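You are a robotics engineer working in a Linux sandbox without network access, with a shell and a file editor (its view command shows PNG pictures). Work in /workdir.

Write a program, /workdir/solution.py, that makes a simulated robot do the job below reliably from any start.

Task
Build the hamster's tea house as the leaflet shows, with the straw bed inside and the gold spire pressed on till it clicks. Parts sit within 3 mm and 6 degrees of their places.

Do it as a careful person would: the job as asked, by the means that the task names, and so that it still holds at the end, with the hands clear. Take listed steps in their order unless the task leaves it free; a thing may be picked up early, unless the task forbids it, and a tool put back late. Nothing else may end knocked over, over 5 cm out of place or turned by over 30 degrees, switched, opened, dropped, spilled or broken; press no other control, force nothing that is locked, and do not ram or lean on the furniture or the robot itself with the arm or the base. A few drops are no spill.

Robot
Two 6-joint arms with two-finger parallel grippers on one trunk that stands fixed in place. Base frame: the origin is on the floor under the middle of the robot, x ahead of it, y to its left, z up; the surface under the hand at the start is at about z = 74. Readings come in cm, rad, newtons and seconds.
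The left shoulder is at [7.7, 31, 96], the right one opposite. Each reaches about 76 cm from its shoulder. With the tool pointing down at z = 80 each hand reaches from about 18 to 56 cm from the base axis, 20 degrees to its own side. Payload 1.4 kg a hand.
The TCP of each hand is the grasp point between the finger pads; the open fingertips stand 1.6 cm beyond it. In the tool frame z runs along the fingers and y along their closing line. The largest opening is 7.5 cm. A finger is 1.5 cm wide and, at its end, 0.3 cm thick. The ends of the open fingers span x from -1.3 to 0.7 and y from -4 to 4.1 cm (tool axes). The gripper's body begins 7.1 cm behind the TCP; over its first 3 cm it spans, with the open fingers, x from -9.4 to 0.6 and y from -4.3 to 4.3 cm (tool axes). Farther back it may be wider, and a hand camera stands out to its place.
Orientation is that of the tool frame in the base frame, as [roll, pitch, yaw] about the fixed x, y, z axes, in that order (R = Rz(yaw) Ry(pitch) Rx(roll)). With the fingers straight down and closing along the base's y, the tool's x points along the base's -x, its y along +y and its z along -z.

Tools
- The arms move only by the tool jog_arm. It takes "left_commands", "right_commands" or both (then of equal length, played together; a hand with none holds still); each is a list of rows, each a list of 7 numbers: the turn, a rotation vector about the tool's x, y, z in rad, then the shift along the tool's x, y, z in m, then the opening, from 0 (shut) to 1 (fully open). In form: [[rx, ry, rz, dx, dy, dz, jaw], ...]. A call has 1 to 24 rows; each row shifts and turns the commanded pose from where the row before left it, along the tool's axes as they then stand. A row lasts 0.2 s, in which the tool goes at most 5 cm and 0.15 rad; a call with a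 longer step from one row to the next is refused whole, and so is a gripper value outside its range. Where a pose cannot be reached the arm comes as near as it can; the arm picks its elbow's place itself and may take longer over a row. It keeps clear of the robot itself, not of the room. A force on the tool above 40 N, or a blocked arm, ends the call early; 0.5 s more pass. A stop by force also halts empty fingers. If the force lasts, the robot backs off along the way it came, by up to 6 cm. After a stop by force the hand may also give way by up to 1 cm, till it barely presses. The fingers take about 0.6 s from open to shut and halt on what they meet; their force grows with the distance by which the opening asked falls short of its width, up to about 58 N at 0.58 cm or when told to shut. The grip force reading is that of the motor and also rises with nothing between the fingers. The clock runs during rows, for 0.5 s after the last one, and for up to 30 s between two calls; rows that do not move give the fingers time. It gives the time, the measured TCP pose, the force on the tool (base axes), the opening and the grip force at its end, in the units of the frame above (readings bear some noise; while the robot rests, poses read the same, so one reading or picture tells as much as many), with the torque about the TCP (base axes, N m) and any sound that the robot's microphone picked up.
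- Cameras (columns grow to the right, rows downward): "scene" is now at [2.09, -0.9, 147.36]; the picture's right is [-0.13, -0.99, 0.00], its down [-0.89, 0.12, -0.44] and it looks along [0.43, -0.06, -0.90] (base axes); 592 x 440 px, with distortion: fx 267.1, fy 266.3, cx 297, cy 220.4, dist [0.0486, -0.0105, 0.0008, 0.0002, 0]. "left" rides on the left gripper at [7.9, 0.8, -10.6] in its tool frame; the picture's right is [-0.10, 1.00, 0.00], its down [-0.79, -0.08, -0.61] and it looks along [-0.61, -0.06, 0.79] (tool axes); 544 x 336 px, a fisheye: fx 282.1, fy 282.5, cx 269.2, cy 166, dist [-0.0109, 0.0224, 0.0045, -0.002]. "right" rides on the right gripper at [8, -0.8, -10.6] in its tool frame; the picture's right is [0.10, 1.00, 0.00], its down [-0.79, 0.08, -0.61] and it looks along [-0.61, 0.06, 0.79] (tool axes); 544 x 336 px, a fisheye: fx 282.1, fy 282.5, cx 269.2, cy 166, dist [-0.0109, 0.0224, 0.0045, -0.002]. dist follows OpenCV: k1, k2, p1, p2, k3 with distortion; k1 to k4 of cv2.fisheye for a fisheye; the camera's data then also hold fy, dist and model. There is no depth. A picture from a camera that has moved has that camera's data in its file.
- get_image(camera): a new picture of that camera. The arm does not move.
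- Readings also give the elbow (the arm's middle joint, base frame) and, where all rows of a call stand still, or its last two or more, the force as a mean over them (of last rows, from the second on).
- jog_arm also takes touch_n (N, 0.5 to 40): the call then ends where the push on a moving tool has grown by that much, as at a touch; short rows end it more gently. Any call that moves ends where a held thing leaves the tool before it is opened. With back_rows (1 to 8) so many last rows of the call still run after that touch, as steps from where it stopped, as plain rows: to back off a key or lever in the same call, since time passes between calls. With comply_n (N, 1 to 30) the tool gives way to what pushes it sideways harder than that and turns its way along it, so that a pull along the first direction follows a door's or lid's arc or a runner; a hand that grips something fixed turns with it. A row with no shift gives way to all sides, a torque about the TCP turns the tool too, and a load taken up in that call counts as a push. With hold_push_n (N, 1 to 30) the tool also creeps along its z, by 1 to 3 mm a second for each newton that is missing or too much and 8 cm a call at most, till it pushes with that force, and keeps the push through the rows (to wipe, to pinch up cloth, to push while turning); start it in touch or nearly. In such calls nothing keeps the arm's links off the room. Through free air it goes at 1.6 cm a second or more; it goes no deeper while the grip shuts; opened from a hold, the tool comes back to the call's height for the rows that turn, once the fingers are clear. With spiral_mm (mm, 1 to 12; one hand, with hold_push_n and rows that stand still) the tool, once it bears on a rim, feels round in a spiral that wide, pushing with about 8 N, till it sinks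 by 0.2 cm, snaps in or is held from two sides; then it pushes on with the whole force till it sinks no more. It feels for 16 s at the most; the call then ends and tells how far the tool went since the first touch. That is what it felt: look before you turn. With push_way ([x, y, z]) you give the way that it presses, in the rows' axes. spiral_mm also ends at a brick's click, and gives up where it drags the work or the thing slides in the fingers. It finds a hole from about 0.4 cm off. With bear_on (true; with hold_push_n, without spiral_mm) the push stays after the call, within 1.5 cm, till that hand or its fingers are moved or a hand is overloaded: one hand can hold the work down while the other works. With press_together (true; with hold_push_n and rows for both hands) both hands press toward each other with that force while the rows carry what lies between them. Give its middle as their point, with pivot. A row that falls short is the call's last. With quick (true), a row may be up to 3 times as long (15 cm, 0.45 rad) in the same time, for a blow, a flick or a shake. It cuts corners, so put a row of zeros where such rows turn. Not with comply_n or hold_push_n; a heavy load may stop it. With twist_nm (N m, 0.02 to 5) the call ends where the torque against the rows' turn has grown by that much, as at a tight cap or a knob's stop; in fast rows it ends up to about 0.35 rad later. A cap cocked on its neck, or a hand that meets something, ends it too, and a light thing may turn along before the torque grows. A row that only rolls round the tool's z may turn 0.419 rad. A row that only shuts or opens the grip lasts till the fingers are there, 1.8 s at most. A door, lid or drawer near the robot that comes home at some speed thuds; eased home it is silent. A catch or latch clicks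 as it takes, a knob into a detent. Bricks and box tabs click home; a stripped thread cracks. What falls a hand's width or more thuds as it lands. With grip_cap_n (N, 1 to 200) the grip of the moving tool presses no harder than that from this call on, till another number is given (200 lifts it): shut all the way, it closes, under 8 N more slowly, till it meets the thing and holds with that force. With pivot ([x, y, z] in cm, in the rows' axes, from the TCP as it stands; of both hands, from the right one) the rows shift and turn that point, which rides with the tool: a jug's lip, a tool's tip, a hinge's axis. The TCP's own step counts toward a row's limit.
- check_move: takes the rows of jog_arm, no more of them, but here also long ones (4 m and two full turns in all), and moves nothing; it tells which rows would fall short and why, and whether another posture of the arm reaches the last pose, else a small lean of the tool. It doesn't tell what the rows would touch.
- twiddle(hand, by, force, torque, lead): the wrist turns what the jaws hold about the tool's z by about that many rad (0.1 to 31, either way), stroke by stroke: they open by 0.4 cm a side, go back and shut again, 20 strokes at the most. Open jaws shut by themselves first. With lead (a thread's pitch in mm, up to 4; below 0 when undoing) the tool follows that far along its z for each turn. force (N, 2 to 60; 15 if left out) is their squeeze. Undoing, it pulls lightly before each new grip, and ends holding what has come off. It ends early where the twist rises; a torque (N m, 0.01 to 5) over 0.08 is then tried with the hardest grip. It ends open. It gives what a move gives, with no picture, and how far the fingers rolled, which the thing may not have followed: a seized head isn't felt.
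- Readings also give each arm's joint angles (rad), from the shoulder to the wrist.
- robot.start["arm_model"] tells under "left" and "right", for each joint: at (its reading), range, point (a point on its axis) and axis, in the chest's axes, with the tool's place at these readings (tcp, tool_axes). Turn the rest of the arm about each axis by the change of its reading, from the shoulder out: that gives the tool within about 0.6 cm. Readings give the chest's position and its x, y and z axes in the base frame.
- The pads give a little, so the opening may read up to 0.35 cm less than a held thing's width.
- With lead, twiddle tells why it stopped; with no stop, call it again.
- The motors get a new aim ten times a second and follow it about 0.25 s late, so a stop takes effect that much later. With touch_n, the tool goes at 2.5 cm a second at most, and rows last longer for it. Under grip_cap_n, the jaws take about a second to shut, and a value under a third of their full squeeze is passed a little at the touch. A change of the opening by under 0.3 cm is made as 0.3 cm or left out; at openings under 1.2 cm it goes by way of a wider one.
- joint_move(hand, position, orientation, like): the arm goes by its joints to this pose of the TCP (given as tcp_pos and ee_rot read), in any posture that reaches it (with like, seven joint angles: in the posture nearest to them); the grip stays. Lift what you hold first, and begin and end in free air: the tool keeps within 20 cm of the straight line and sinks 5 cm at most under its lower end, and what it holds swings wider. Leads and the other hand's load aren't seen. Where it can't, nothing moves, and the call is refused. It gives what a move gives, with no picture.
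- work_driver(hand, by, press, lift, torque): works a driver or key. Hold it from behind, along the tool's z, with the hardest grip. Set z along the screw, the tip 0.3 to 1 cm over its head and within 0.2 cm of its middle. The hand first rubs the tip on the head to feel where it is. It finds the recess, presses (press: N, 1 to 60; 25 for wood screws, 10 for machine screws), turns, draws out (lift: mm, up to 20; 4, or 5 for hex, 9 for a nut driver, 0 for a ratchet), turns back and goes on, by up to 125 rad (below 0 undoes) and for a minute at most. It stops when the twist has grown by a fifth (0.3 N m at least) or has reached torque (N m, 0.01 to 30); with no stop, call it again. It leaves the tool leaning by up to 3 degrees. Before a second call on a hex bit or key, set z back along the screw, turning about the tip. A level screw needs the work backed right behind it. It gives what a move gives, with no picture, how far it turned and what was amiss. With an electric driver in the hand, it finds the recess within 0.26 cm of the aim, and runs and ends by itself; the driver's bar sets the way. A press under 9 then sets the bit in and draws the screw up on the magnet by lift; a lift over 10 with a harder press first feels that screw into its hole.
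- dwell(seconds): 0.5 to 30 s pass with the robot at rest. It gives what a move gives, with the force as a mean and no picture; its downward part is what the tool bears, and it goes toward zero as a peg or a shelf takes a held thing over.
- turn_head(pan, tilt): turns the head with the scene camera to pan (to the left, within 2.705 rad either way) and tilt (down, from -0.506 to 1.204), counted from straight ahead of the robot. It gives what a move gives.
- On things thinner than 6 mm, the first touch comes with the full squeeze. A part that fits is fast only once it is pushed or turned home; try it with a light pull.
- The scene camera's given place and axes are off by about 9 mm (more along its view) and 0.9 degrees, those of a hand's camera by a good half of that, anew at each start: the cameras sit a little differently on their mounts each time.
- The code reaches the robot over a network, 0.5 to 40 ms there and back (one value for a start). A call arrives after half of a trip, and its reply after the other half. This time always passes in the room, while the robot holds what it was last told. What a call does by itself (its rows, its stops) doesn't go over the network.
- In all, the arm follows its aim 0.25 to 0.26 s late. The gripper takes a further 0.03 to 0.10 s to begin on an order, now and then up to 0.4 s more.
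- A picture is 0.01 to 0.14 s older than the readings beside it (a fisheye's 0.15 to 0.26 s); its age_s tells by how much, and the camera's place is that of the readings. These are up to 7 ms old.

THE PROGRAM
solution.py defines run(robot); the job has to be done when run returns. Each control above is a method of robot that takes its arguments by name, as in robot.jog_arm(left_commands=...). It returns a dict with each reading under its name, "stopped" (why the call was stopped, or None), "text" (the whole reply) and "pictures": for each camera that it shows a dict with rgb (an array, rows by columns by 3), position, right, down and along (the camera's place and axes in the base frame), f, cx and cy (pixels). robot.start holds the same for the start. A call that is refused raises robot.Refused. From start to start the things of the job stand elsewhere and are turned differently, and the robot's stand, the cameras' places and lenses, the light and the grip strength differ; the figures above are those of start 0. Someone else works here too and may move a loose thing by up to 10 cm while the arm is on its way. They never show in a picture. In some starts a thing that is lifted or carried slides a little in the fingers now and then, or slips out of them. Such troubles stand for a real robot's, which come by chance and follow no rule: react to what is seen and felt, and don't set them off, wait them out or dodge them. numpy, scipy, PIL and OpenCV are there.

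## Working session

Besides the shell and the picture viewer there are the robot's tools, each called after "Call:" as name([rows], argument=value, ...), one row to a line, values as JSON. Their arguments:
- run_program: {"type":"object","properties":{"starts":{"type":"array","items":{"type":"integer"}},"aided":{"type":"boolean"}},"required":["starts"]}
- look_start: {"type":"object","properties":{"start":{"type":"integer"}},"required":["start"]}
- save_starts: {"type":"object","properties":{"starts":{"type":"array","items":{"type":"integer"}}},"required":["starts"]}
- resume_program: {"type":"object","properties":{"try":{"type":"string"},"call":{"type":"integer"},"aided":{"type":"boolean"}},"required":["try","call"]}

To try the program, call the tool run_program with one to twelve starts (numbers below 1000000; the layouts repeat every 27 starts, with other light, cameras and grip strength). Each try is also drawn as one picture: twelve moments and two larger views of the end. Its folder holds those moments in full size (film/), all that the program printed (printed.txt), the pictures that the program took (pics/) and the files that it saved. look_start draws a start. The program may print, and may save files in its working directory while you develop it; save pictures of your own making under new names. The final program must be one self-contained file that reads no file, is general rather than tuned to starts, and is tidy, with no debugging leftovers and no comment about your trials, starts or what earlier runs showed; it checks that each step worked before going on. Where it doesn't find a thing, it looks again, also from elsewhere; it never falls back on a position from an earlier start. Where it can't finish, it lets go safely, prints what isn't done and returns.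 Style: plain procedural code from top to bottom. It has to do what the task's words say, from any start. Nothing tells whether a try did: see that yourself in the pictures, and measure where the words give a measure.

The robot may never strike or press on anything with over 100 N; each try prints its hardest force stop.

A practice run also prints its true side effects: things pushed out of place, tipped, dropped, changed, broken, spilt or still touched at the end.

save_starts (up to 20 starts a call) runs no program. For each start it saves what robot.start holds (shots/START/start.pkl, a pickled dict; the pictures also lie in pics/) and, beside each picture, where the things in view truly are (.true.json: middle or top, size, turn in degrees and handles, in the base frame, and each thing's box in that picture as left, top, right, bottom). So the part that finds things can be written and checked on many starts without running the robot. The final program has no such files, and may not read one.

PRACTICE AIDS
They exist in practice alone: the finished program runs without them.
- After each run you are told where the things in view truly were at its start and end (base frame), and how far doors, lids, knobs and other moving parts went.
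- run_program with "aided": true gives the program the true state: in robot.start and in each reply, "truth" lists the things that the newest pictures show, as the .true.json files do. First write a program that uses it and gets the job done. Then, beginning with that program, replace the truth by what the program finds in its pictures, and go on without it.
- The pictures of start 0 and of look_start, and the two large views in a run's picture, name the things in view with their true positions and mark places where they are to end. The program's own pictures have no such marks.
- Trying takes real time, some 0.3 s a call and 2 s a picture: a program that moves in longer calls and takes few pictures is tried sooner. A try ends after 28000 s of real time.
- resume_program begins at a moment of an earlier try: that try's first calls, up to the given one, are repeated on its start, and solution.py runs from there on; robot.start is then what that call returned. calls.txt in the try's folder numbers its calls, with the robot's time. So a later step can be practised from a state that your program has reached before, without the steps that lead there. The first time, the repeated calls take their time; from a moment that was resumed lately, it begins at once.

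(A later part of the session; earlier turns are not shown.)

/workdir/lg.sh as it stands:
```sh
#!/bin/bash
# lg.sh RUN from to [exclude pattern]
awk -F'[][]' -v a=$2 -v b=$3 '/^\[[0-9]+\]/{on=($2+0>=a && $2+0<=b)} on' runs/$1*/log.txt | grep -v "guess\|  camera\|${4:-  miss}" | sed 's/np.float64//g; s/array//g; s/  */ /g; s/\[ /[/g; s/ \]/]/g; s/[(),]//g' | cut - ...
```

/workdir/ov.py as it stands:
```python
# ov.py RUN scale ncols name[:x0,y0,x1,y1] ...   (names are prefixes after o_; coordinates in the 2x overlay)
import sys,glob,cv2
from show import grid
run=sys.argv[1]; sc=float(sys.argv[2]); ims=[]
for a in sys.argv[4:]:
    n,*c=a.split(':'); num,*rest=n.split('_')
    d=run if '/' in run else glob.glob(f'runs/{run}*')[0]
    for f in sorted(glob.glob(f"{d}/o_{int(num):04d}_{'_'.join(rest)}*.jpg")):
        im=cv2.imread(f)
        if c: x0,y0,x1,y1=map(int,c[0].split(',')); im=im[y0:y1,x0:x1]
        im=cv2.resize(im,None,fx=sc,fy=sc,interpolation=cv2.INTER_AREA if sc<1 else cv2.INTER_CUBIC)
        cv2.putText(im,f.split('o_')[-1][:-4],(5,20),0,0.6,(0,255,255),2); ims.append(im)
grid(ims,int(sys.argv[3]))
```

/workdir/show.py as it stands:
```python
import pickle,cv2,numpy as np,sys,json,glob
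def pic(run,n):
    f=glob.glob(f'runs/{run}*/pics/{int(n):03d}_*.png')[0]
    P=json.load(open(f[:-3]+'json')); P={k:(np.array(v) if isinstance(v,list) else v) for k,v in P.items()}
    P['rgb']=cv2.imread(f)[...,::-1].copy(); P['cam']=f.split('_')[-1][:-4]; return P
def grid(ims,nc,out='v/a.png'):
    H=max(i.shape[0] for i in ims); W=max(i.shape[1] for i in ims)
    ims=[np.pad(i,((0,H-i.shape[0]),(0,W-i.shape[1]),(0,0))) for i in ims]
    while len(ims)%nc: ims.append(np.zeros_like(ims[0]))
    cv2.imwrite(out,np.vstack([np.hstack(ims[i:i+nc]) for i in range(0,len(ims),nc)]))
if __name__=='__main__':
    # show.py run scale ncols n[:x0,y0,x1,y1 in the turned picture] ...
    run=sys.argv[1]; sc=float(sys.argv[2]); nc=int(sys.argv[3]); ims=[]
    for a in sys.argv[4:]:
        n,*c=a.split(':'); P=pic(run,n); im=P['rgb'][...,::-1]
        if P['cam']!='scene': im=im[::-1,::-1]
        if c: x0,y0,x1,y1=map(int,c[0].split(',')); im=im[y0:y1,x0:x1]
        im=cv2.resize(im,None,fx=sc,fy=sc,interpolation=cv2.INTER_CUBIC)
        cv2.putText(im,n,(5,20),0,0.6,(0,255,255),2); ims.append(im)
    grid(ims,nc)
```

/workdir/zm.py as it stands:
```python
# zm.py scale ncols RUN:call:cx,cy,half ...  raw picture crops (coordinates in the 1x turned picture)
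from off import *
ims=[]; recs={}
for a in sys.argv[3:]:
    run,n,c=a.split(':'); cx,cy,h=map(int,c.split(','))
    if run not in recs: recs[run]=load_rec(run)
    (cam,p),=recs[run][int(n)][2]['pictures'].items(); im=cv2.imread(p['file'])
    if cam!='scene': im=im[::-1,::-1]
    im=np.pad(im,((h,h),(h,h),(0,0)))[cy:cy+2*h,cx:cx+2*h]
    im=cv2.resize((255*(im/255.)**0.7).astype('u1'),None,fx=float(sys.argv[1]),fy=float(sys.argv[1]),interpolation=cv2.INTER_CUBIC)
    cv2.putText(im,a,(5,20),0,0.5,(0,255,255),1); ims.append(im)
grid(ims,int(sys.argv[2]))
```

```bash
cd /workdir && cat ed.py; ./lg.sh 018_start63 668 985 "  miss\|follow\|  lower \|widen" 190 | cut -c1-190 | head -70
```

```text
def edit(name):
    import glob
    return E(glob.glob('/workdir/src/%s*.py'%name)[0])
class E:
    def __init__(s,p): s.p=p; s.s=open(p).read()
    def sub(s,a,b):
        assert s.s.count(a)==1,(s.s.count(a),a); s.s=s.s.replace(a,b); return s.save()
    def span(s,a,b,new):
        i=s.s.index(a); j=s.s.index(b,i+1) if b else len(s.s); s.s=s.s[:i]+new+s.s[j:]; return s.save()
    def func(s,name,new):
        import re
        m=re.search(r'^def %s\(.*?(?=^\S|\Z)'%name,s.s,re.S|re.M) if False else None
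        i=s.s.index('def %s('%name); lines=s.s[i:].split('\n'); k=1
        while k<len(lines) and (lines[k]=='' or lines[k][0]==' '): k+=1
        s.s=s.s[:i]+(new.strip('\n')+'\n\n\n' if new else '')+'\n'.join(lines[k:]); return s.save()
    def save(s): open(s.p,'w').write(s.s); return s
[672] look ['left' 0.65 [0.01 -0.02 -0.01 0.02 -0.03 0.01] 'right' 0.36 [0.  -0.02 0.01 0.01 0.01 -0.01]]
[672] part wall 0.89 [-0.02 0. -0.02 -0.1 -0.06 -0.25] t [1.48 5.4 1.18] r [-0.1 0. 89.8]
[672] placed 0.89 [0.02 -0. 0.02 0.1 0.06 0.25]
[672] ===== step 7 wall robot t 811.50 real 1572.54 cpu 94.53
[672] plan left 0.93 open 2.56 lean 30.00 t [-0.8 23.25 6.5] r [110.4 110.4 -29.6] to t [-2.7 0. 1.2] r [0. 0. 0.] 7.2 0
[676] look ['left' 0.81 [0.09 0.3  0.07 0.08 0.12 0.48]]
[676] part wall 0.83 [-0.01 0.02 0. 0.07 -0.01 -0.11] t [-0.81 21.52 0.] r [0.1 -0. -0.1]
[679] look ['left' 0.85 [-0.18 -0.33 -0.19 -0.02 0.2  -0.53]]
[679] part wall 0.90 [-0. 0.07 0.01 0.21 -0. -0.08] t [-0.81 21.59 0.01] r [0.3 -0. -0.2]
[684] grasp miss [0.01 -0.07 0.08 -0.01 0. -0.]
[685] gap 0.35 force 33.70
[688] watch t [-23.16 -0.63 26.67] r [0. 148. 0.]
[692] look ['left' 0.63 [0.08 0.11 -0.17 0.42 -0.12 0.06] 'right' 0.72 [-0.17 0.06 0.04 -0.43 -0.32 0.29]]
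[692] part wall 0.77 [-0.29 0.01 0.24 -0.1 -0.4 0.23] t [-2.78 -0.29 9.58] r [0.5 -0. -0.6]
[692] line up True 0 [0.08 0.29 0.22 -0.47 0.01 0.58]
[697] look ['left' 0.67 [0.31 0.27 0.21 -0.15 -0.23 0.5] 'right' 0.74 [-0.03 -0.01 -0.02 -0.  -0.03 -0.02]]
[697] part wall 0.74 [-0. -0. 0.01 -0.01 -0.01 -0.02] t [-2.49 0.09 10.16] r [0.1 -0.1 -0.]
[697] line up True 1 [-0.21 -0.09 -0.36 -0.1 0.07 0.05]
[702] look ['left' 0.64 [0.04 -0.02 0.01 -0.06 -0.04 -0.01] 'right' 0.72 [-0.  0.01 -0.01 0.  -0.04 -0.01]]
[702] part wall 0.73 [-0.05 -0. -0.01 -0.01 -0.58 -0.06] t [-2.62 -0.08 9.99] r [-0.7 0.3 -0.1]
[702] line up True 2 [-0.08 0.08 -0.19 0.66 -0.32 0.09]
[702] line up False 0 [-0. 0.01 -1.14 0.3 -0.74 0.09]
[707] look ['left' 0.64 [-0.27 -0.22 0.03 -0.02 0.1  -0.32] 'right' 0.71 [0.  -0.01 0.  0.01 -0.02 -0.01]]
[707] part wall 0.79 [0.01 -0. 0.01 0.01 0.14 -0.01] t [-2.97 -0.4 8.84] r [-0.4 -0.1 -0.5]
[707] line up False 1 [0.35 0.33 0.01 0.04 -0.28 0.5]
[713] look ['left' 0.68 [0.12 0.13 -0.01 0.1  -0.13 0.17] 'right' 0.72 [0.01 -0.  -0.  0.01 -0.02 -0.01]]
[713] part wall 0.72 [0.01 0. 0.02 0.04 0.27 0.01] t [-2.47 0.05 8.85] r [0.8 -1.4 -0.]
[713] line up False 2 [-0.15 -0.12 -0. -1.14 0.96 -0.01]
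[717] look ['left' 0.69 [0.01 -0.07 0.01 -0.08 -0.03 -0.1] 'right' 0.72 [0.  -0.  -0.  0.  -0.02 -0.]]
[717] part wall 0.74 [-0. 0. 0.01 -0.03 -0.01 0.01] t [-2.63 -0.11 8.9] r [0.4 -1.1 -0.2]
[717] line up False 3 [0.01 0.04 -0.05 -0.77 0.73 0.19]
[737] look ['left' 0.59 [0.05 -0.15 -0.01 2.12 0.46 -0.65] 'right' 0.68 [0.02 0.  0.01 -0.01 -0.03 0.03]]
[737] part wall 0.00 [-0. 0. -0. -0. 0.04 0.] t [-2.82 0.07 1.12] r [2.6 1.3 -0.7]
[737] lowered -0.08 [0.12 -0.07 0.08 -2.57 -1.27 0.69]
[743] look ['left' 0.54 [0.16 0.06 -0.04 -1.58 0.46 0.46] 'right' 0.69 [0.01 -0.01 -0.01 -0.02 0.01 -0.]]
[743] part wall 0.87 [-0.05 0. 0.01 -0.14 -0.9 -0.9] t [-2.75 0. 1.21] r [-0.1 -0.9 -0.9]
[743] placed 0.87 [0.05 -0. -0.01 0.14 0.9 0.9]
[743] ===== step 8 wall robot t 898.00 real 1815.15 cpu 107.76
[743] plan left 5.58 open 2.56 lean 52.50 t [5.2 30.28 6.41] r [95.8 95.8 -47.3] to t [5.7 0. 1.2] r [0. 0. 0.] 7.2 0
[747] look ['left' 0.81 [-0.06 -0.08 0.1  -0.76 -0.59 0.73]]
[747] part wall 0.81 [-0. 0.06 0. 0.1 0.05 -0.03] t [5.2 30.06 0.] r [0.1 0.1 -0.]
[750] look ['left' 0.84 [-0.2  -0.38 -0.21 0.03 0.28 -0.5]]
[750] part wall 0.95 [-0. 0.09 0. -0.06 -0.06 -0.07] t [5.2 30.15 0.01] r [0. -0. -0.1]
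[755] grasp miss [0.03 0. -0.05 -0. 0. 0.]
[756] gap 0.30 force 34.30
[758] watch t [-14.76 -0.63 26.67] r [0. 148. 0.]
[762] look ['left' 0.61 [0.18 -0.05 0.05 -0.2  -0.14 0.2] 'right' 0.6 [0.23 -0.11 -0.05 0.14 0.1  -0.33]]
[762] part wall 0.90 [-0.15 0. 0.31 -0.09 -0.33 0.37] t [5.8 -0.47 9.87] r [-0.2 -0.7 -0.5]
[762] line up True 0 [-0.1 0.47 -0.07 0.2 0.67 0.52]
[767] look ['left' 0.53 [0.04 0.2  -0.24 0.15 0.31 0.17] 'right' 0.62 [0.01 -0.04 -0.01 -0.01 0.09 0.01]]
[767] part wall 0.78 [-0. -0. 0.03 -0.01 0.06 -0.01] t [5.48 0.23 8.98] r [1. 0.7 -0.]
[767] line up True 1 [0.22 -0.23 0.82 -0.99 -0.73 0.05]
[778] look ['left' 0.6 [0.09 -0.01 0.2  -0.12 -0.24 0.03] 'right' 0.62 [-0.03 -0.05 -0.03 -0.05 0.08 0.01]]
[778] part wall 0.91 [0.01 0. 0.01 -0.08 0.36 0.03] t [5.75 0.02 9.92] r [0.6 -0.2 0.2]
[778] line up True 2 [-0.05 -0.02 -0.12 -0.58 0.18 -0.22]
[778] line up False 0 [0.03 -0.07 -1.07 -0.84 -0.25 -0.22]
[785] look ['left' 0.52 [0.11 0.16 0.2  -0.13 -0.08 0.18] 'right' 0.61 [-0.01 -0.03 0.  0.  0.02 0.02]]
[785] part wall 0.92 [-0.01 -0. -0.02 0.04 0. -0.] t [5.92 0.24 9.06] r [-0.3 -0.2 0.2]
[785] line up False 1 [-0.14 -0.29 -0.21 0.09 -0.28 -0.18]
[799] look ['left' 0.46 [0.04 -0.02 -0.01 0.  -0.1  -0.01] 'right' 0.61 [0.  -0.  0.03 0.04 -0.05 0.02]]
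[799] part wall 0.91 [-0.02 -0. 0.01 -0.01 0.44 -0.03] t [5.89 -0.05 8.96] r [-0.6 0.1 -0.1]
[799] line up False 2 [-0.11 0. -0.11 0.3 -0.56 0.08]
[803] look ['left' 0.43 [-0.04 -0.03 0.02 -0.04 0.07 -0.09] 'right' 0.61 [0.01 -0.01 0.  0.01 0.  0.01]]
[803] part wall 0.86 [-0. -0. -0.01 -0.01 0.25 0.03] t [5.78 -0.02 8.95] r [-0.3 0.3 -0.2]
[803] line up False 3 [0. -0.03 -0.1 0.04 -0.72 0.16]
[817] look ['left' 0.5 [0.11 -0.07 0.04 -0.13 -0.26 0.01] 'right' 0.61 [0.  -0.01 0.01 0.02 -0.01 0.01]]
[817] part wall 0.83 [0.02 -0. -0.01 0.05 0.15 -0.02] t [5.62 0.06 8.48] r [0.2 0.9 -0.5]
[817] lowered 7.28 [0.08 -0.06 -7.28 -0.21 -0.93 0.52]
[821] look ['left' 0.45 [-0.1  0.09 -0.35 0.27 0.56 0.04] 'right' 0.6 [0.  -0.  0.01 0.  -0.02 0.]]
[821] part wall 0.83 [0.06 -0.01 0.06 0.1 -0.53 0.06] t [5.07 0.34 8.89] r [0.8 3.1 -0.6]
```

```bash
cd /workdir && python3 ov.py 018_start63 0.62 2 762 803 817; ./lg.sh 018_start63 803 985 "  miss\|follow\|widen\|look " 130 | grep -v "line up\|part wall" | awk 'NR<18 || /lowered/' | head -40
```

```text
[803] lower 7.75 [-0.08 0.02 -7.75 0.29 -0.29 0.16] F [1.6 0.0 -0.4]
[804] lower 7.68 [0.1 -0.06 -7.68 0.14 -0.65 0.21] F [-2.5 1.4 -0.4]
[805] lower 7.40 [0.11 -0.08 -7.4 0.02 -0.73 0.36] F [0.0 0.5 -0.7]
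[806] lower 7.48 [-0.07 0.03 -7.48 0.25 -0.33 0.37] F [-0.5 0.3 0.0]
[807] lower 7.25 [0.17 -0.07 -7.25 -0.02 -0.91 0.5] F [3.6 -1.6 1.0]
[808] lower 7.28 [0.19 -0.1 -7.28 -0.08 -0.96 0.48] F [-7.1 3.5 -2.0]
[809] lower 7.31 [0.1 -0.05 -7.31 0.03 -0.76 0.48] F [-3.6 0.4 -0.8]
[810] lower 7.27 [0.1 -0.04 -7.27 0.02 -0.81 0.43] F [4.7 -2.2 1.8]
[811] lower 7.32 [-0.03 0.03 -7.32 0.18 -0.54 0.43] F [2.0 -0.9 0.7]
[812] lower 7.24 [0.01 0.02 -7.24 0.13 -0.64 0.46] F [2.5 -0.9 0.3]
[813] lower 7.25 [-0.04 0.04 -7.25 0.18 -0.55 0.46] F [-5.9 2.4 0.0]
[817] lowered 7.28 [0.08 -0.06 -7.28 -0.21 -0.93 0.52]
[855] lower 7.77 [-0. -0.02 -7.77 -0.96 0.48 0.04] F [0.3 0.0 0.5]
[856] lower 7.05 [0.14 -0.04 -7.05 -1.35 -0.19 0.1] F [-3.7 3.0 -2.2]
[857] lower 7.12 [-0. 0.05 -7.12 -1.17 0.11 0.09] F [-2.7 1.2 -0.5]
[858] lower 7.04 [0.01 0.05 -7.04 -1.28 -0.07 0.11] F [3.9 -2.0 2.2]
[859] lower 7.04 [0.01 0.06 -7.04 -1.28 -0.03 0.13] F [-6.9 3.4 -2.7]
[870] lowered 7.06 [-0.06 -0.06 -7.06 -0.55 -0.61 0.76]
[918] lowered 6.93 [-0.08 -0.06 -6.93 -0.43 -0.2 0.16]
[967] lowered 0.17 [1. 0.16 -0.17 0.28 0.44 -0.24]
```

View /workdir/v/a.png

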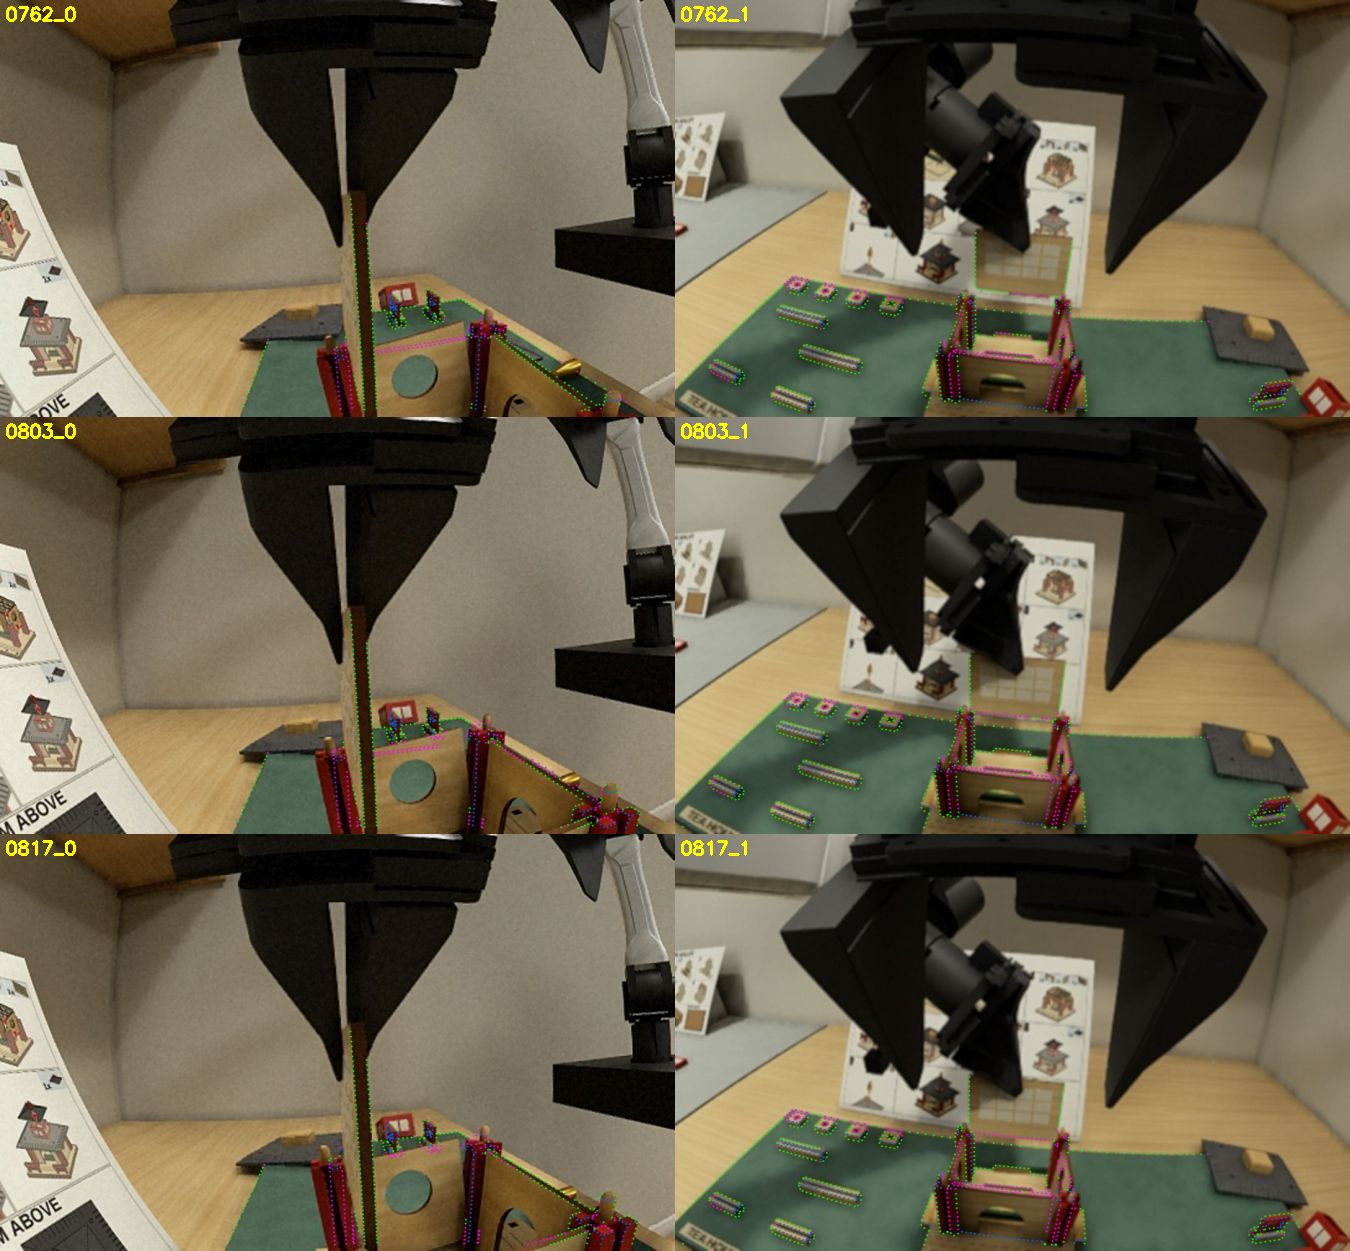

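```bash
cd /workdir && grep "=====\|placed\|lowered" runs/018_start63/log.txt | cut -c1-120 | sed -n 1,40p; ls runs/018_start63/o_0[56]* | tr '\n' ' ' | sed 's/runs.018_start63.o_//g'
```

```text
[22] ===== surveyed robot t 38.50 real 45.28 cpu 4.81
[27] ===== step 0 bed robot t 45.40 real 56.20 cpu 7.30
[99] lowered -0.00 [-0.09 -0.02  0.    0.01 -0.28 -0.21]
[105] placed 0.60 [-0.24 -0.09 -0.14 -0.61  5.4  -1.01]
[109] placed 0.61 [-0.08 -0.03 -0.   -0.19 -0.55 -0.33]
[109] ===== step 1 post robot t 150.80 real 251.93 cpu 20.50
[191] lowered 0.01 [-0.02  0.02 -0.01 -0.93 -0.37 -0.18]
[197] placed 0.80 [-0.03  0.02 -0.01  0.03  0.03  0.2 ]
[257] lowered 0.08 [-0.03 -0.04 -0.08  0.79 -0.96  0.04]
[263] placed 0.69 [-0.05 -0.04 -0.02  0.3   0.35  0.11]
[263] ===== step 2 post robot t 330.50 real 603.06 cpu 35.93
[312] lowered 1.03 [-0.28  0.04 -1.03  0.08  0.79 -0.39]
[330] lowered 0.09 [-0.03 -0.01 -0.09 -0.35  0.24 -0.15]
[336] placed 0.68 [-0.02  0.    0.   -0.03  0.14 -0.33]
[336] ===== step 3 post robot t 419.40 real 765.14 cpu 46.93
[415] lowered 0.01 [ 0.01 -0.01 -0.   -0.23  0.32 -0.05]
[421] placed 0.68 [-0.01 -0.03  0.    0.09  0.24 -0.05]
[421] ===== step 4 post robot t 517.00 real 921.63 cpu 58.56
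[479] lowered 0.02 [ 0.   -0.01 -0.02 -0.25 -0.49 -0.05]
[485] placed 0.73 [-0.   -0.02 -0.03  0.07  0.09  0.09]
[485] ===== step 5 wall robot t 590.30 real 1029.04 cpu 70.72
[552] lowered 0.31 [ 0.16 -0.1  -0.31  0.55 -0.88 -0.53]
[558] placed 0.52 [-0.   -0.08 -0.01  1.42  0.01 -0.16]
[558] ===== step 6 wall robot t 681.70 real 1235.48 cpu 76.97
[666] lowered 0.04 [ 0.06 -0.03 -0.04 -0.55 -0.8  -0.32]
[672] placed 0.89 [ 0.02 -0.    0.02  0.1   0.06  0.25]
[672] ===== step 7 wall robot t 811.50 real 1572.54 cpu 94.53
[737] lowered -0.08 [ 0.12 -0.07  0.08 -2.57 -1.27  0.69]
[743] placed 0.87 [ 0.05 -0.   -0.01  0.14  0.9   0.9 ]
[743] ===== step 8 wall robot t 898.00 real 1815.15 cpu 107.76
[817] lowered 7.28 [ 0.08 -0.06 -7.28 -0.21 -0.93  0.52]
[870] lowered 7.06 [-0.06 -0.06 -7.06 -0.55 -0.61  0.76]
[918] lowered 6.93 [-0.08 -0.06 -6.93 -0.43 -0.2   0.16]
[967] lowered 0.17 [ 1.    0.16 -0.17  0.28  0.44 -0.24]
[973] placed 0.26 [ 0.21 -0.01  0.08 -0.88  3.84  1.7 ]
[977] placed 0.84 [-0.11 -0.01  0.04  0.02 -2.38 -5.31]
[1062] ===== end robot t 1355.40 real 2596.81 cpu 199.41
0512_0.jpg 0512_1.jpg 0518_0.jpg 0518_1.jpg 0522_0.jpg 0522_1.jpg 0552_0.jpg 0552_1.jpg 0558_0.jpg 0558_1.jpg 0562_0.jpg 0565_0.jpg 0586_0.jpg 0586_1.jpg 0596_0.jpg 0596_1.jpg 0605_0.jpg 0605_1.jpg 0615_0.jpg 0615_1.jpg 0620_0.jpg 0620_1.jpg 0625_0.jpg 0625_1.jpg 0640_0.jpg 0640_1.jpg 0666_0.jpg 0666_1.jpg 0672_0.jpg 0672_1.jpg 0676_0.jpg 0679_0.jpg 0692_0.jpg 0692_1.jpg 0697_0.jpg 0697_1.jpg 
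```

```bash
cd /workdir && python3 ov.py 018_start63 0.62 2 522 552 558; ./lg.sh 018_start63 485 560 "  miss\|follow\|widen" 150 | grep -v "line up"
```

```text
[485] look ['left' 0.84 [0.02 -0.02 0.09 -0.14 -0.04 -0.06] 'right' 0.74 [0.02 0.  0.01 -0.02 -0.01 0.02]]
[485] part post 0.73 [0. 0.02 0.03 -0.07 -0.09 -0.09] t [-2.7 5.42 1.23] r [-0.1 -0.1 -0.1]
[485] placed 0.73 [-0. -0.02 -0.03 0.07 0.09 0.09]
[485] ===== step 5 wall robot t 590.30 real 1029.04 cpu 70.72
[485] plan right 0.16 open 2.56 lean 22.50 t [-8.2 22.37 6.52] r [-114.9 114.9 22.9] to t [1.5 -5.4 1.2] r [-0. -0. -90.] 7.2 0
[491] look ['right' 0.79 [-0.17 -0.02 -0.6  -0.79 -0.04 0.42]]
[491] part wall 0.92 [-0. -0.02 -0. 0.1 -0.08 0.06] t [-8.2 22.48 -0.] r [0.1 -0.1 0.1]
[494] look ['right' 0.78 [0.31 -0.27 0.01 -0.12 0.03 -0.55]]
[494] part wall 0.89 [0. 0.03 0. -0.1 -0.02 -0.15] t [-8.2 22.51 -0.] r [0. -0.1 -0.1]
[503] grasp miss [-0.01 0.08 -0.03 0.01 0. 0.]
[504] gap 0.35 force 31.90
[507] watch t [-3.25 12.75 17.74] r [80.8 105.3 -40.1]
[512] look ['right' 0.78 [0.05 0.24 0.21 0.97 -0.51 -0.04] 'left' 0.77 [-0.25 -0.07 -0.46 0.28 0.25 0.1]]
[512] part wall 0.47 [0.25 0.01 -0.2 0.44 -0.32 0.05] t [1.28 -5.12 10.52] r [0.6 -0.2 -89.6]
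[518] look ['right' 0.81 [-0.03 -0.03 -0.16 -0.1  0.14 0.02] 'left' 0.76 [-0.  -0.  -0.01 -0.01 -0.01 0.]]
[518] part wall 0.61 [0.01 -0. -0.01 0.01 -0.1 -0.02] t [1.54 -5.35 9.58] r [0.1 -0. -90.]
[522] look ['right' 0.82 [-0.04 -0.  -0.06 -0.02 0.08 0.02] 'left' 0.77 [-0.  0.  0.  -0.01 -0.01 0.]]
[522] part wall 0.67 [0.01 0. 0.01 0.02 0.18 -0.02] t [1.6 -5.31 8.87] r [0.3 -0.1 -90.]
[522] lower 7.67 [-0.1 -0.09 -7.67 -0.16 0.26 -0.05] F [-1.1 -1.1 0.3]
[523] lower 7.40 [0.26 0.11 -7.4 0.31 -0.6 -0.] F [0.9 0.3 -0.5]
[524] lower 7.42 [0.1 0.05 -7.42 0.19 -0.29 -0.] F [2.4 1.0 1.0]
[525] lower 7.46 [-0.16 -0.03 -7.46 0.01 0.19 0.] F [0.5 0.1 -0.6]
[526] lower 7.21 [0.1 0.07 -7.21 0.12 -0.53 0.03] F [-1.5 -1.2 -0.9]
[527] lower 7.19 [0.02 0.03 -7.19 0.05 -0.4 0.03] F [-2.5 -1.3 -1.5]
[528] lower 6.95 [0.1 -0.01 -6.95 0. -0.76 -0.03] F [-0.9 -0.6 -1.3]
[529] lower 6.84 [-0.07 -0.01 -6.84 0.07 -0.5 0.02] F [-1.5 -1.0 -1.5]
[530] lower 6.50 [0. 0.03 -6.5 0.26 -0.9 0.04] F [-3.8 -2.3 0.0]
[531] lower 5.81 [0.22 -0.06 -5.81 0.57 -1.7 -0.17] F [-3.3 -1.6 -0.2]
[532] lower 4.30 [0.23 0.05 -4.3 0.56 -1.04 -0.09] F [6.4 2.8 0.6]
[533] lower 3.36 [0.14 0.02 -3.36 0.29 -0.3 -0.09] F [5.3 1.4 0.2]
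[534] lower 2.15 [0.19 0.07 -2.15 0.65 -1.06 -0.06] F [-4.6 -2.1 0.2]
[535] lower 1.20 [0.04 0.01 -1.2 0.3 -0.13 -0.06] F [5.1 1.2 -0.7]
[536] lower 0.52 [0.1 0.04 -0.52 0.49 -0.58 -0.11] F [-4.2 -2.8 1.9]
[537] lower 0.50 [0.09 0.04 -0.5 0.49 -0.58 -0.11] F [-4.5 -2.3 3.2]
[538] lower 0.47 [0.08 0.03 -0.47 0.49 -0.58 -0.11] F [-4.5 -1.1 4.1]
[539] lower 0.39 [0.11 0.05 -0.39 0.53 -0.67 -0.11] F [-5.8 -1.9 4.0]
[540] lower 0.35 [0.09 0.04 -0.35 0.53 -0.65 -0.1] F [-5.6 -2.8 4.1]
[541] lower 0.33 [0.08 0.05 -0.33 0.54 -0.61 -0.1] F [-5.3 -1.9 5.2]
[542] lower 0.24 [0.11 0.06 -0.24 0.58 -0.73 -0.1] F [-8.6 -3.1 5.1]
[543] lower 0.22 [0.12 0.07 -0.22 0.61 -0.75 -0.13] F [-7.1 -2.6 5.3]
[544] lower 0.13 [0.2 0.09 -0.13 0.66 -0.95 -0.15] F [-6.9 -2.4 6.2]
[545] lower 0.13 [0.2 0.09 -0.13 0.66 -0.95 -0.15] F [-6.7 -1.9 6.2]
[546] lower 0.10 [0.21 0.1 -0.1 0.68 -0.98 -0.15] F [-5.3 -0.8 6.2]
[547] lower 0.10 [0.22 0.1 -0.1 0.68 -0.99 -0.15] F [-4.7 -1.0 7.1]
[548] lower 0.09 [0.22 0.1 -0.09 0.68 -1. -0.15] F [-5.7 -1.4 7.1]
[549] lower -0.00 [0.26 0.11 0. 0.72 -1.12 -0.16] F [-9.4 -2.7 7.6]
[552] look ['right' 0.69 [0.07 0.2  0.24 0.2  -0.23 0.33] 'left' 0.63 [-0.  -0.01 0.  -0.01 -0.02 0.]]
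[552] part wall 0.70 [-0.01 -0. -0. -0.04 -0.09 -0.04] t [1.34 -5.3 1.51] r [-1.1 0.3 -89.5]
[552] lowered 0.31 [0.16 -0.1 -0.31 0.55 -0.88 -0.53]
[558] look ['right' 0.72 [0.04 0.07 0.09 0.08 -0.23 -0.13] 'left' 0.63 [0.01 -0.  -0.  0.  -0.  -0.]]
[558] part wall 0.52 [0. 0.08 0.01 -1.42 -0.01 0.16] t [1.5 -5.32 1.21] r [-1.1 -1.1 -89.8]
[558] placed 0.52 [-0. -0.08 -0.01 1.42 0.01 -0.16]
[558] ===== step 6 wall robot t 681.70 real 1235.48 cpu 76.97
[558] plan left 0.54 open 2.56 lean 30.00 t [-8.2 33.67 6.5] r [110.4 110.4 -29.6] to t [1.5 5.4 1.2] r [0. 0. 90.] 7.2 0
```

View /workdir/v/a.png

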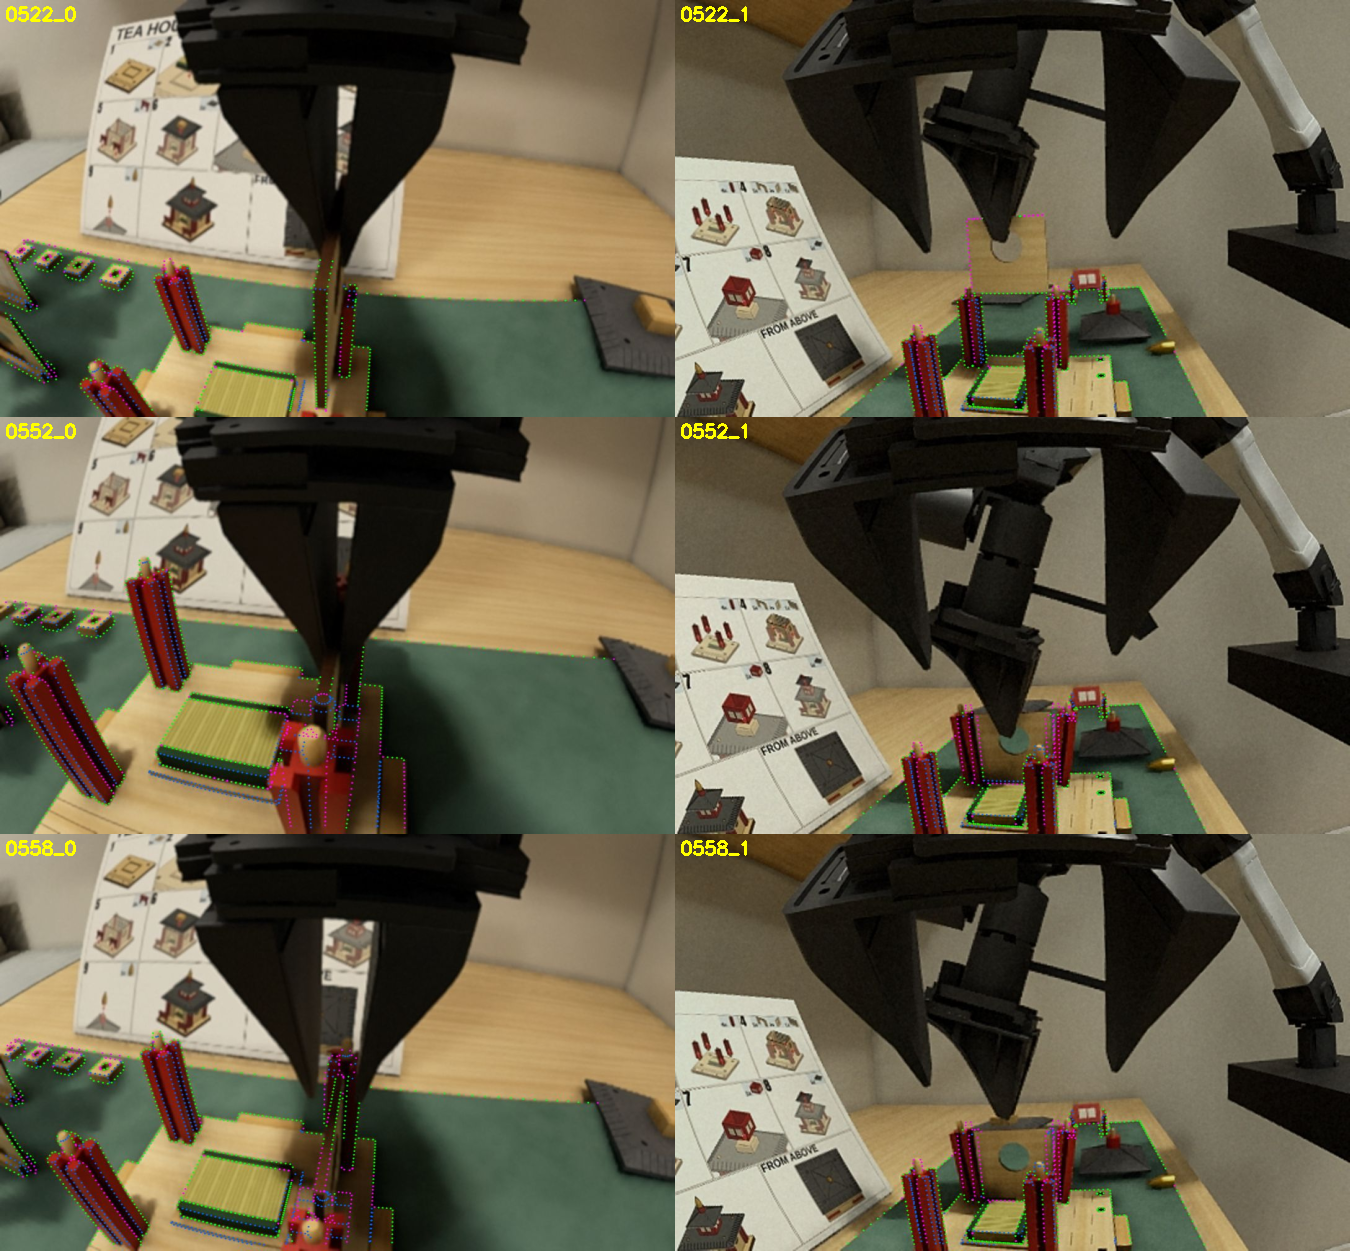

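```bash
cd /workdir && python3 zm.py 4 3 018_start63:522:275,255,55 018_start63:552:275,270,55 018_start63:558:275,270,55  018_start63:521:260,280,55 018_start63:551:260,270,55 018_start63:557:275,270,55
```

```text
(no output)
```

View /workdir/v/a.png

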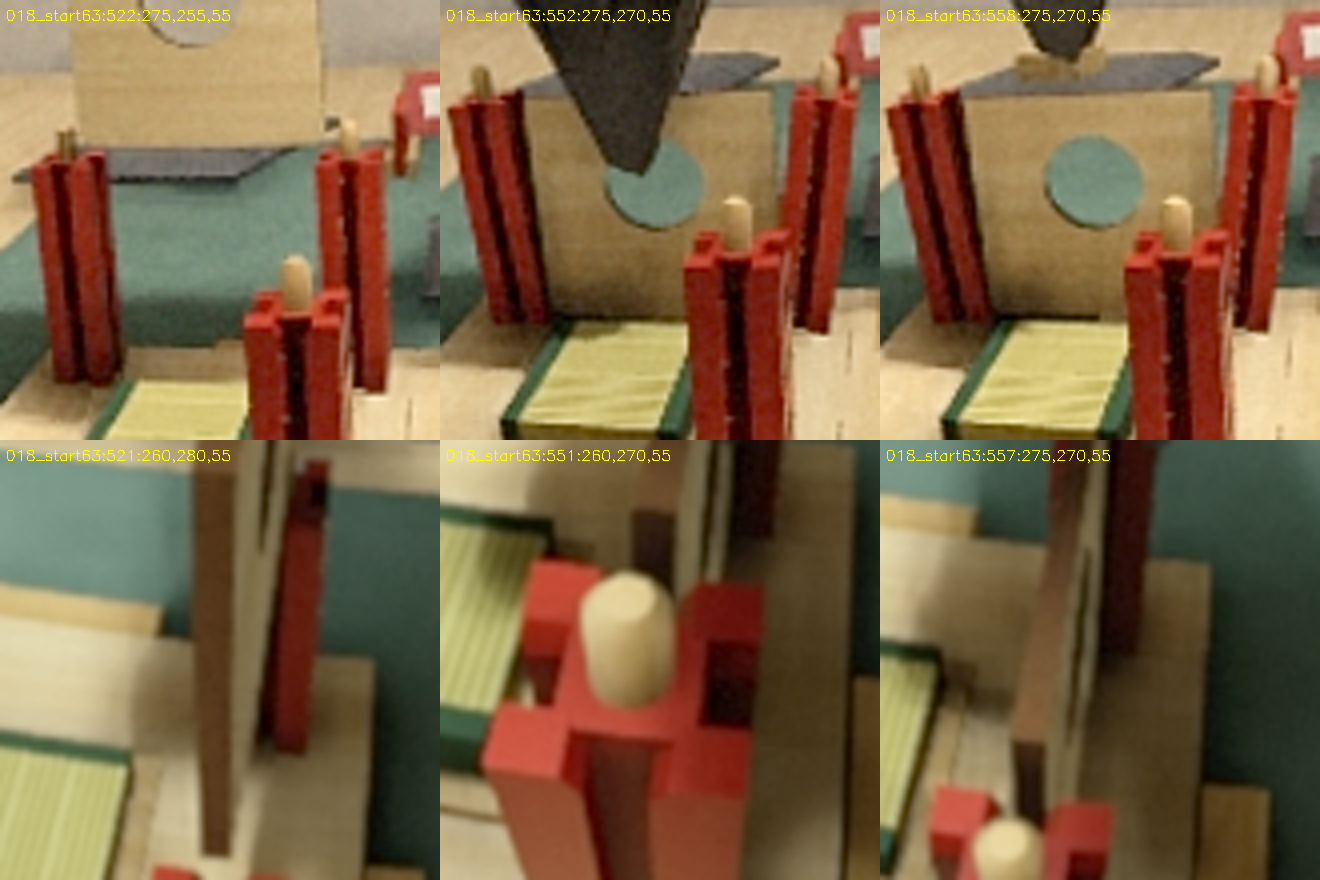

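```bash
cd /workdir && ./lg.sh 018_start63 518 532 "follow\|widen\|look" 150; cat /tmp/m.py; cp /tmp/m.py mj.py; python3 mj.py 018_start63 519 532 right
```

```text
[518] part wall 0.61 [0.01 -0. -0.01 0.01 -0.1 -0.02] t [1.54 -5.35 9.58] r [0.1 -0. -90.]
[518] line up True 1 [-0.04 -0.05 0.22 -0.05 0.12 0.]
[518] miss [-0.7 -0.5 0.7 -0.1 0.3 0.] step [0. 0. 0. 0. 0. 0.] push [0. 0. 0. 0. 0. 0.]
[518] line up False 0 [0.08 0. -0.73 0.18 -0.5 0.]
[518] miss [2.6 0.6 -3.6 0.8 -2. 0.] step [0. -5. 38. -43. 0. 0.] push [0. 0. 0. 0. 0. 0.]
[519] miss [-0.3 -0.4 -0.4 0.1 -0.3 0.] step [0. 0. 0. 0. 0. 0.] push [0. 0. 0. 0. 0. 0.]
[522] part wall 0.67 [0.01 0. 0.01 0.02 0.18 -0.02] t [1.6 -5.31 8.87] r [0.3 -0.1 -90.]
[522] line up False 1 [0.02 -0.04 -0.02 0.08 -0.36 -0.05]
[522] miss [0.3 -0.4 -0.1 0.1 -0.3 -0.] step [0. 0. 0. 0. 0. 0.] push [0. 0. 0. 0. 0. 0.]
[522] lower 7.67 [-0.1 -0.09 -7.67 -0.16 0.26 -0.05] F [-1.1 -1.1 0.3]
[522] miss [-1.7 -1.9 -2.8 -0. 0. -0.] step [0. 3. 0. 3. -2. 0.] push [0. 0. 0. 0. 0. 0.]
[523] lower 7.40 [0.26 0.11 -7.4 0.31 -0.6 -0.] F [0.9 0.3 -0.5]
[523] miss [7.4 3.1 -2.8 0.2 -0.4 -0.] step [0. 4. 0. -11. 0. 0.] push [0. 0. 0. 0. 0. 0.]
[524] lower 7.42 [0.1 0.05 -7.42 0.19 -0.29 -0.] F [2.4 1.0 1.0]
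[524] miss [3.3 1.5 -2.8 0.1 -0.2 -0.] step [0. 4. 0. -5. 0. 0.] push [0. 0. 0. 0. 0. 0.]
[525] lower 7.46 [-0.16 -0.03 -7.46 0.01 0.19 0.] F [0.5 0.1 -0.6]
[525] miss [-3.2 -0.4 -2.8 0. 0. 0.] step [0. 3. 0. 4. 1. 0.] push [0. 0. 0. 0. 0. 0.]
[526] lower 7.21 [0.1 0.07 -7.21 0.12 -0.53 0.03] F [-1.5 -1.2 -0.9]
[526] miss [3.4 2.1 -2.8 0.1 -0.4 0.] step [0. 4. 0. -5. 1. 0.] push [0. 0. 0. 0. 0. 0.]
[527] lower 7.19 [0.02 0.03 -7.19 0.05 -0.4 0.03] F [-2.5 -1.3 -1.5]
[527] miss [1.3 1.1 -2.8 0.1 -0.3 0.] step [0. 3. 0. -2. 1. 0.] push [0. 0. 0. 0. 0. 0.]
[528] lower 6.95 [0.1 -0.01 -6.95 0. -0.76 -0.03] F [-0.9 -0.6 -1.3]
[528] miss [3.4 0. -2.8 0. -0.5 -0.] step [0. 4. 0. -4. -2. 0.] push [0. 0. 0. 0. 0. 0.]
[529] lower 6.84 [-0.07 -0.01 -6.84 0.07 -0.5 0.02] F [-1.5 -1.0 -1.5]
[529] miss [0.1 0.2 -3.5 0.2 -0.6 0.] step [0. 8. 0. 0. 0. 0.] push [0. 0. 0. 0. 0. 0.]
[530] lower 6.50 [0. 0.03 -6.5 0.26 -0.9 0.04] F [-3.8 -2.3 0.0]
[530] miss [0.6 0.5 -3.5 0.3 -0.9 0.] step [1. 9. 0. -5. 0. 0.] push [0. 22. 0. 0. 0. 0.]
[531] lower 5.81 [0.22 -0.06 -5.81 0.57 -1.7 -0.17] F [-3.3 -1.6 -0.2]
[531] miss [3. 0.2 -8. 0.6 -1.8 -0.1] step [0. -24. 75. -82. -6. 0.] push [10. 24. 0. -20. 0. 0.]
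[532] lower 4.30 [0.23 0.05 -4.3 0.56 -1.04 -0.09] F [6.4 2.8 0.6]
[532] miss [3.2 1. -8. 0.6 -1.4 -0.1] step [0. -6. 46. -60. 0. 0.] push [0. -21. 18. -22. -11. 0.]
import sys,pickle,glob,numpy as np
sys.path.insert(0,'/workdir')
import solution as s
np.set_printoptions(precision=1,suppress=True,linewidth=200)
d=glob.glob('/workdir/runs/'+sys.argv[1]+'*')[0]; a,b=int(sys.argv[2]),int(sys.argv[3]); hand=sys.argv[4]
rec=pickle.load(open(d+'/rec.pkl','rb'))
foot=np.array([6,30*(1 if hand=='left' else -1),96.]); last=None; aim=None
for n,name,k,r in rec:
    if isinstance(r,str) or hand+'_tcp_pos' not in r: continue
    R,t=s.read_pose(r,hand); q=s.inverse(R,t-foot)[0]
    cmd=[]
    if name=='joint_move' and k['hand']==hand:
        aim=(s.Rotation.from_euler('xyz',k['orientation']).as_matrix(),np.array(k['position'])-foot)
    if name=='jog_arm' and hand+'_commands' in k and aim is not None:
        for row in k[hand+'_commands']:
            aim=(aim[0]@s.rotm(row[:3]),aim[1]+aim[0]@np.array(row[3:6])*100); cmd.append(s.inverse(*aim)[0])
    if a<=n<=b and last is not None and name!='get_image':
        print(n,name[:4],len(cmd),'cmd',((cmd[0]-last)*1e3).round() if cmd else '','dq',((q-last)*1e3).round(1),'q',np.array2string(q,precision=2) if n==a else '')
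    last=q
519 jog_ 6 cmd [  3.  -4.  31. -38.  -0.  -0.] dq [  0.1  -0.1  28.3 -34.6  -0.1   0.8] q [ 0.36  0.53  1.42  0.78 -0.09 -0.33]
520 jog_ 3 cmd [ 0. -0.  0. -0. -0.  0.] dq [-0.5  0.1 -0.1  0.   0.2  0.5] q 
523 jog_ 2 cmd [  0.  38.  -0.  33. -25.  -0.] dq [ 1.4  6.4 -1.8 13.6 -3.6 -0.8] q 
524 jog_ 2 cmd [ -0.  36.   0. -62.  -0.  -0.] dq [-1.7 -0.1  0.6 -7.9  0.  -0.4] q 
525 jog_ 2 cmd [ -0.  39.   0. -50.  -0.   0.] dq [-0.6 -0.2  1.2 -9.   1.7  1.6] q 
526 jog_ 2 cmd [ 0. 41. -0. 31. 27. -0.] dq [-1.5  5.2 -1.   9.6  3.2 -0.6] q 
527 jog_ 2 cmd [  0.  41.  -0. -51.  25.  -0.] dq [ 2.5  0.8 -0.9 -5.4  0.3 -1.6] q 
528 jog_ 2 cmd [ -0.  42.  -0. -42.  25.  -0.] dq [0.5 5.6 1.3 0.5 3.2 0.4] q 
529 jog_ 2 cmd [  0.  41.  -0. -50. -27.  -0.] dq [ 0.2  2.7  1.3 -7.8 -4.8 -0.3] q 
530 jog_ 2 cmd [-0. 27. -0.  0. -0. -0.] dq [-0.2  8.  -0.  -0.2 -0.7  1.1] q 
531 jog_ 2 cmd [ 12.  29.   0. -24.  -0.  -0.] dq [ 7.8 16.3 -0.3 -1.1  0.2 -0.8] q 
532 jog_ 2 cmd [   0.  -48.   90. -104.  -16.   -0.] dq [ -1.4  -7.2  65.5 -74.9  -4.5  -0.2] q 
```

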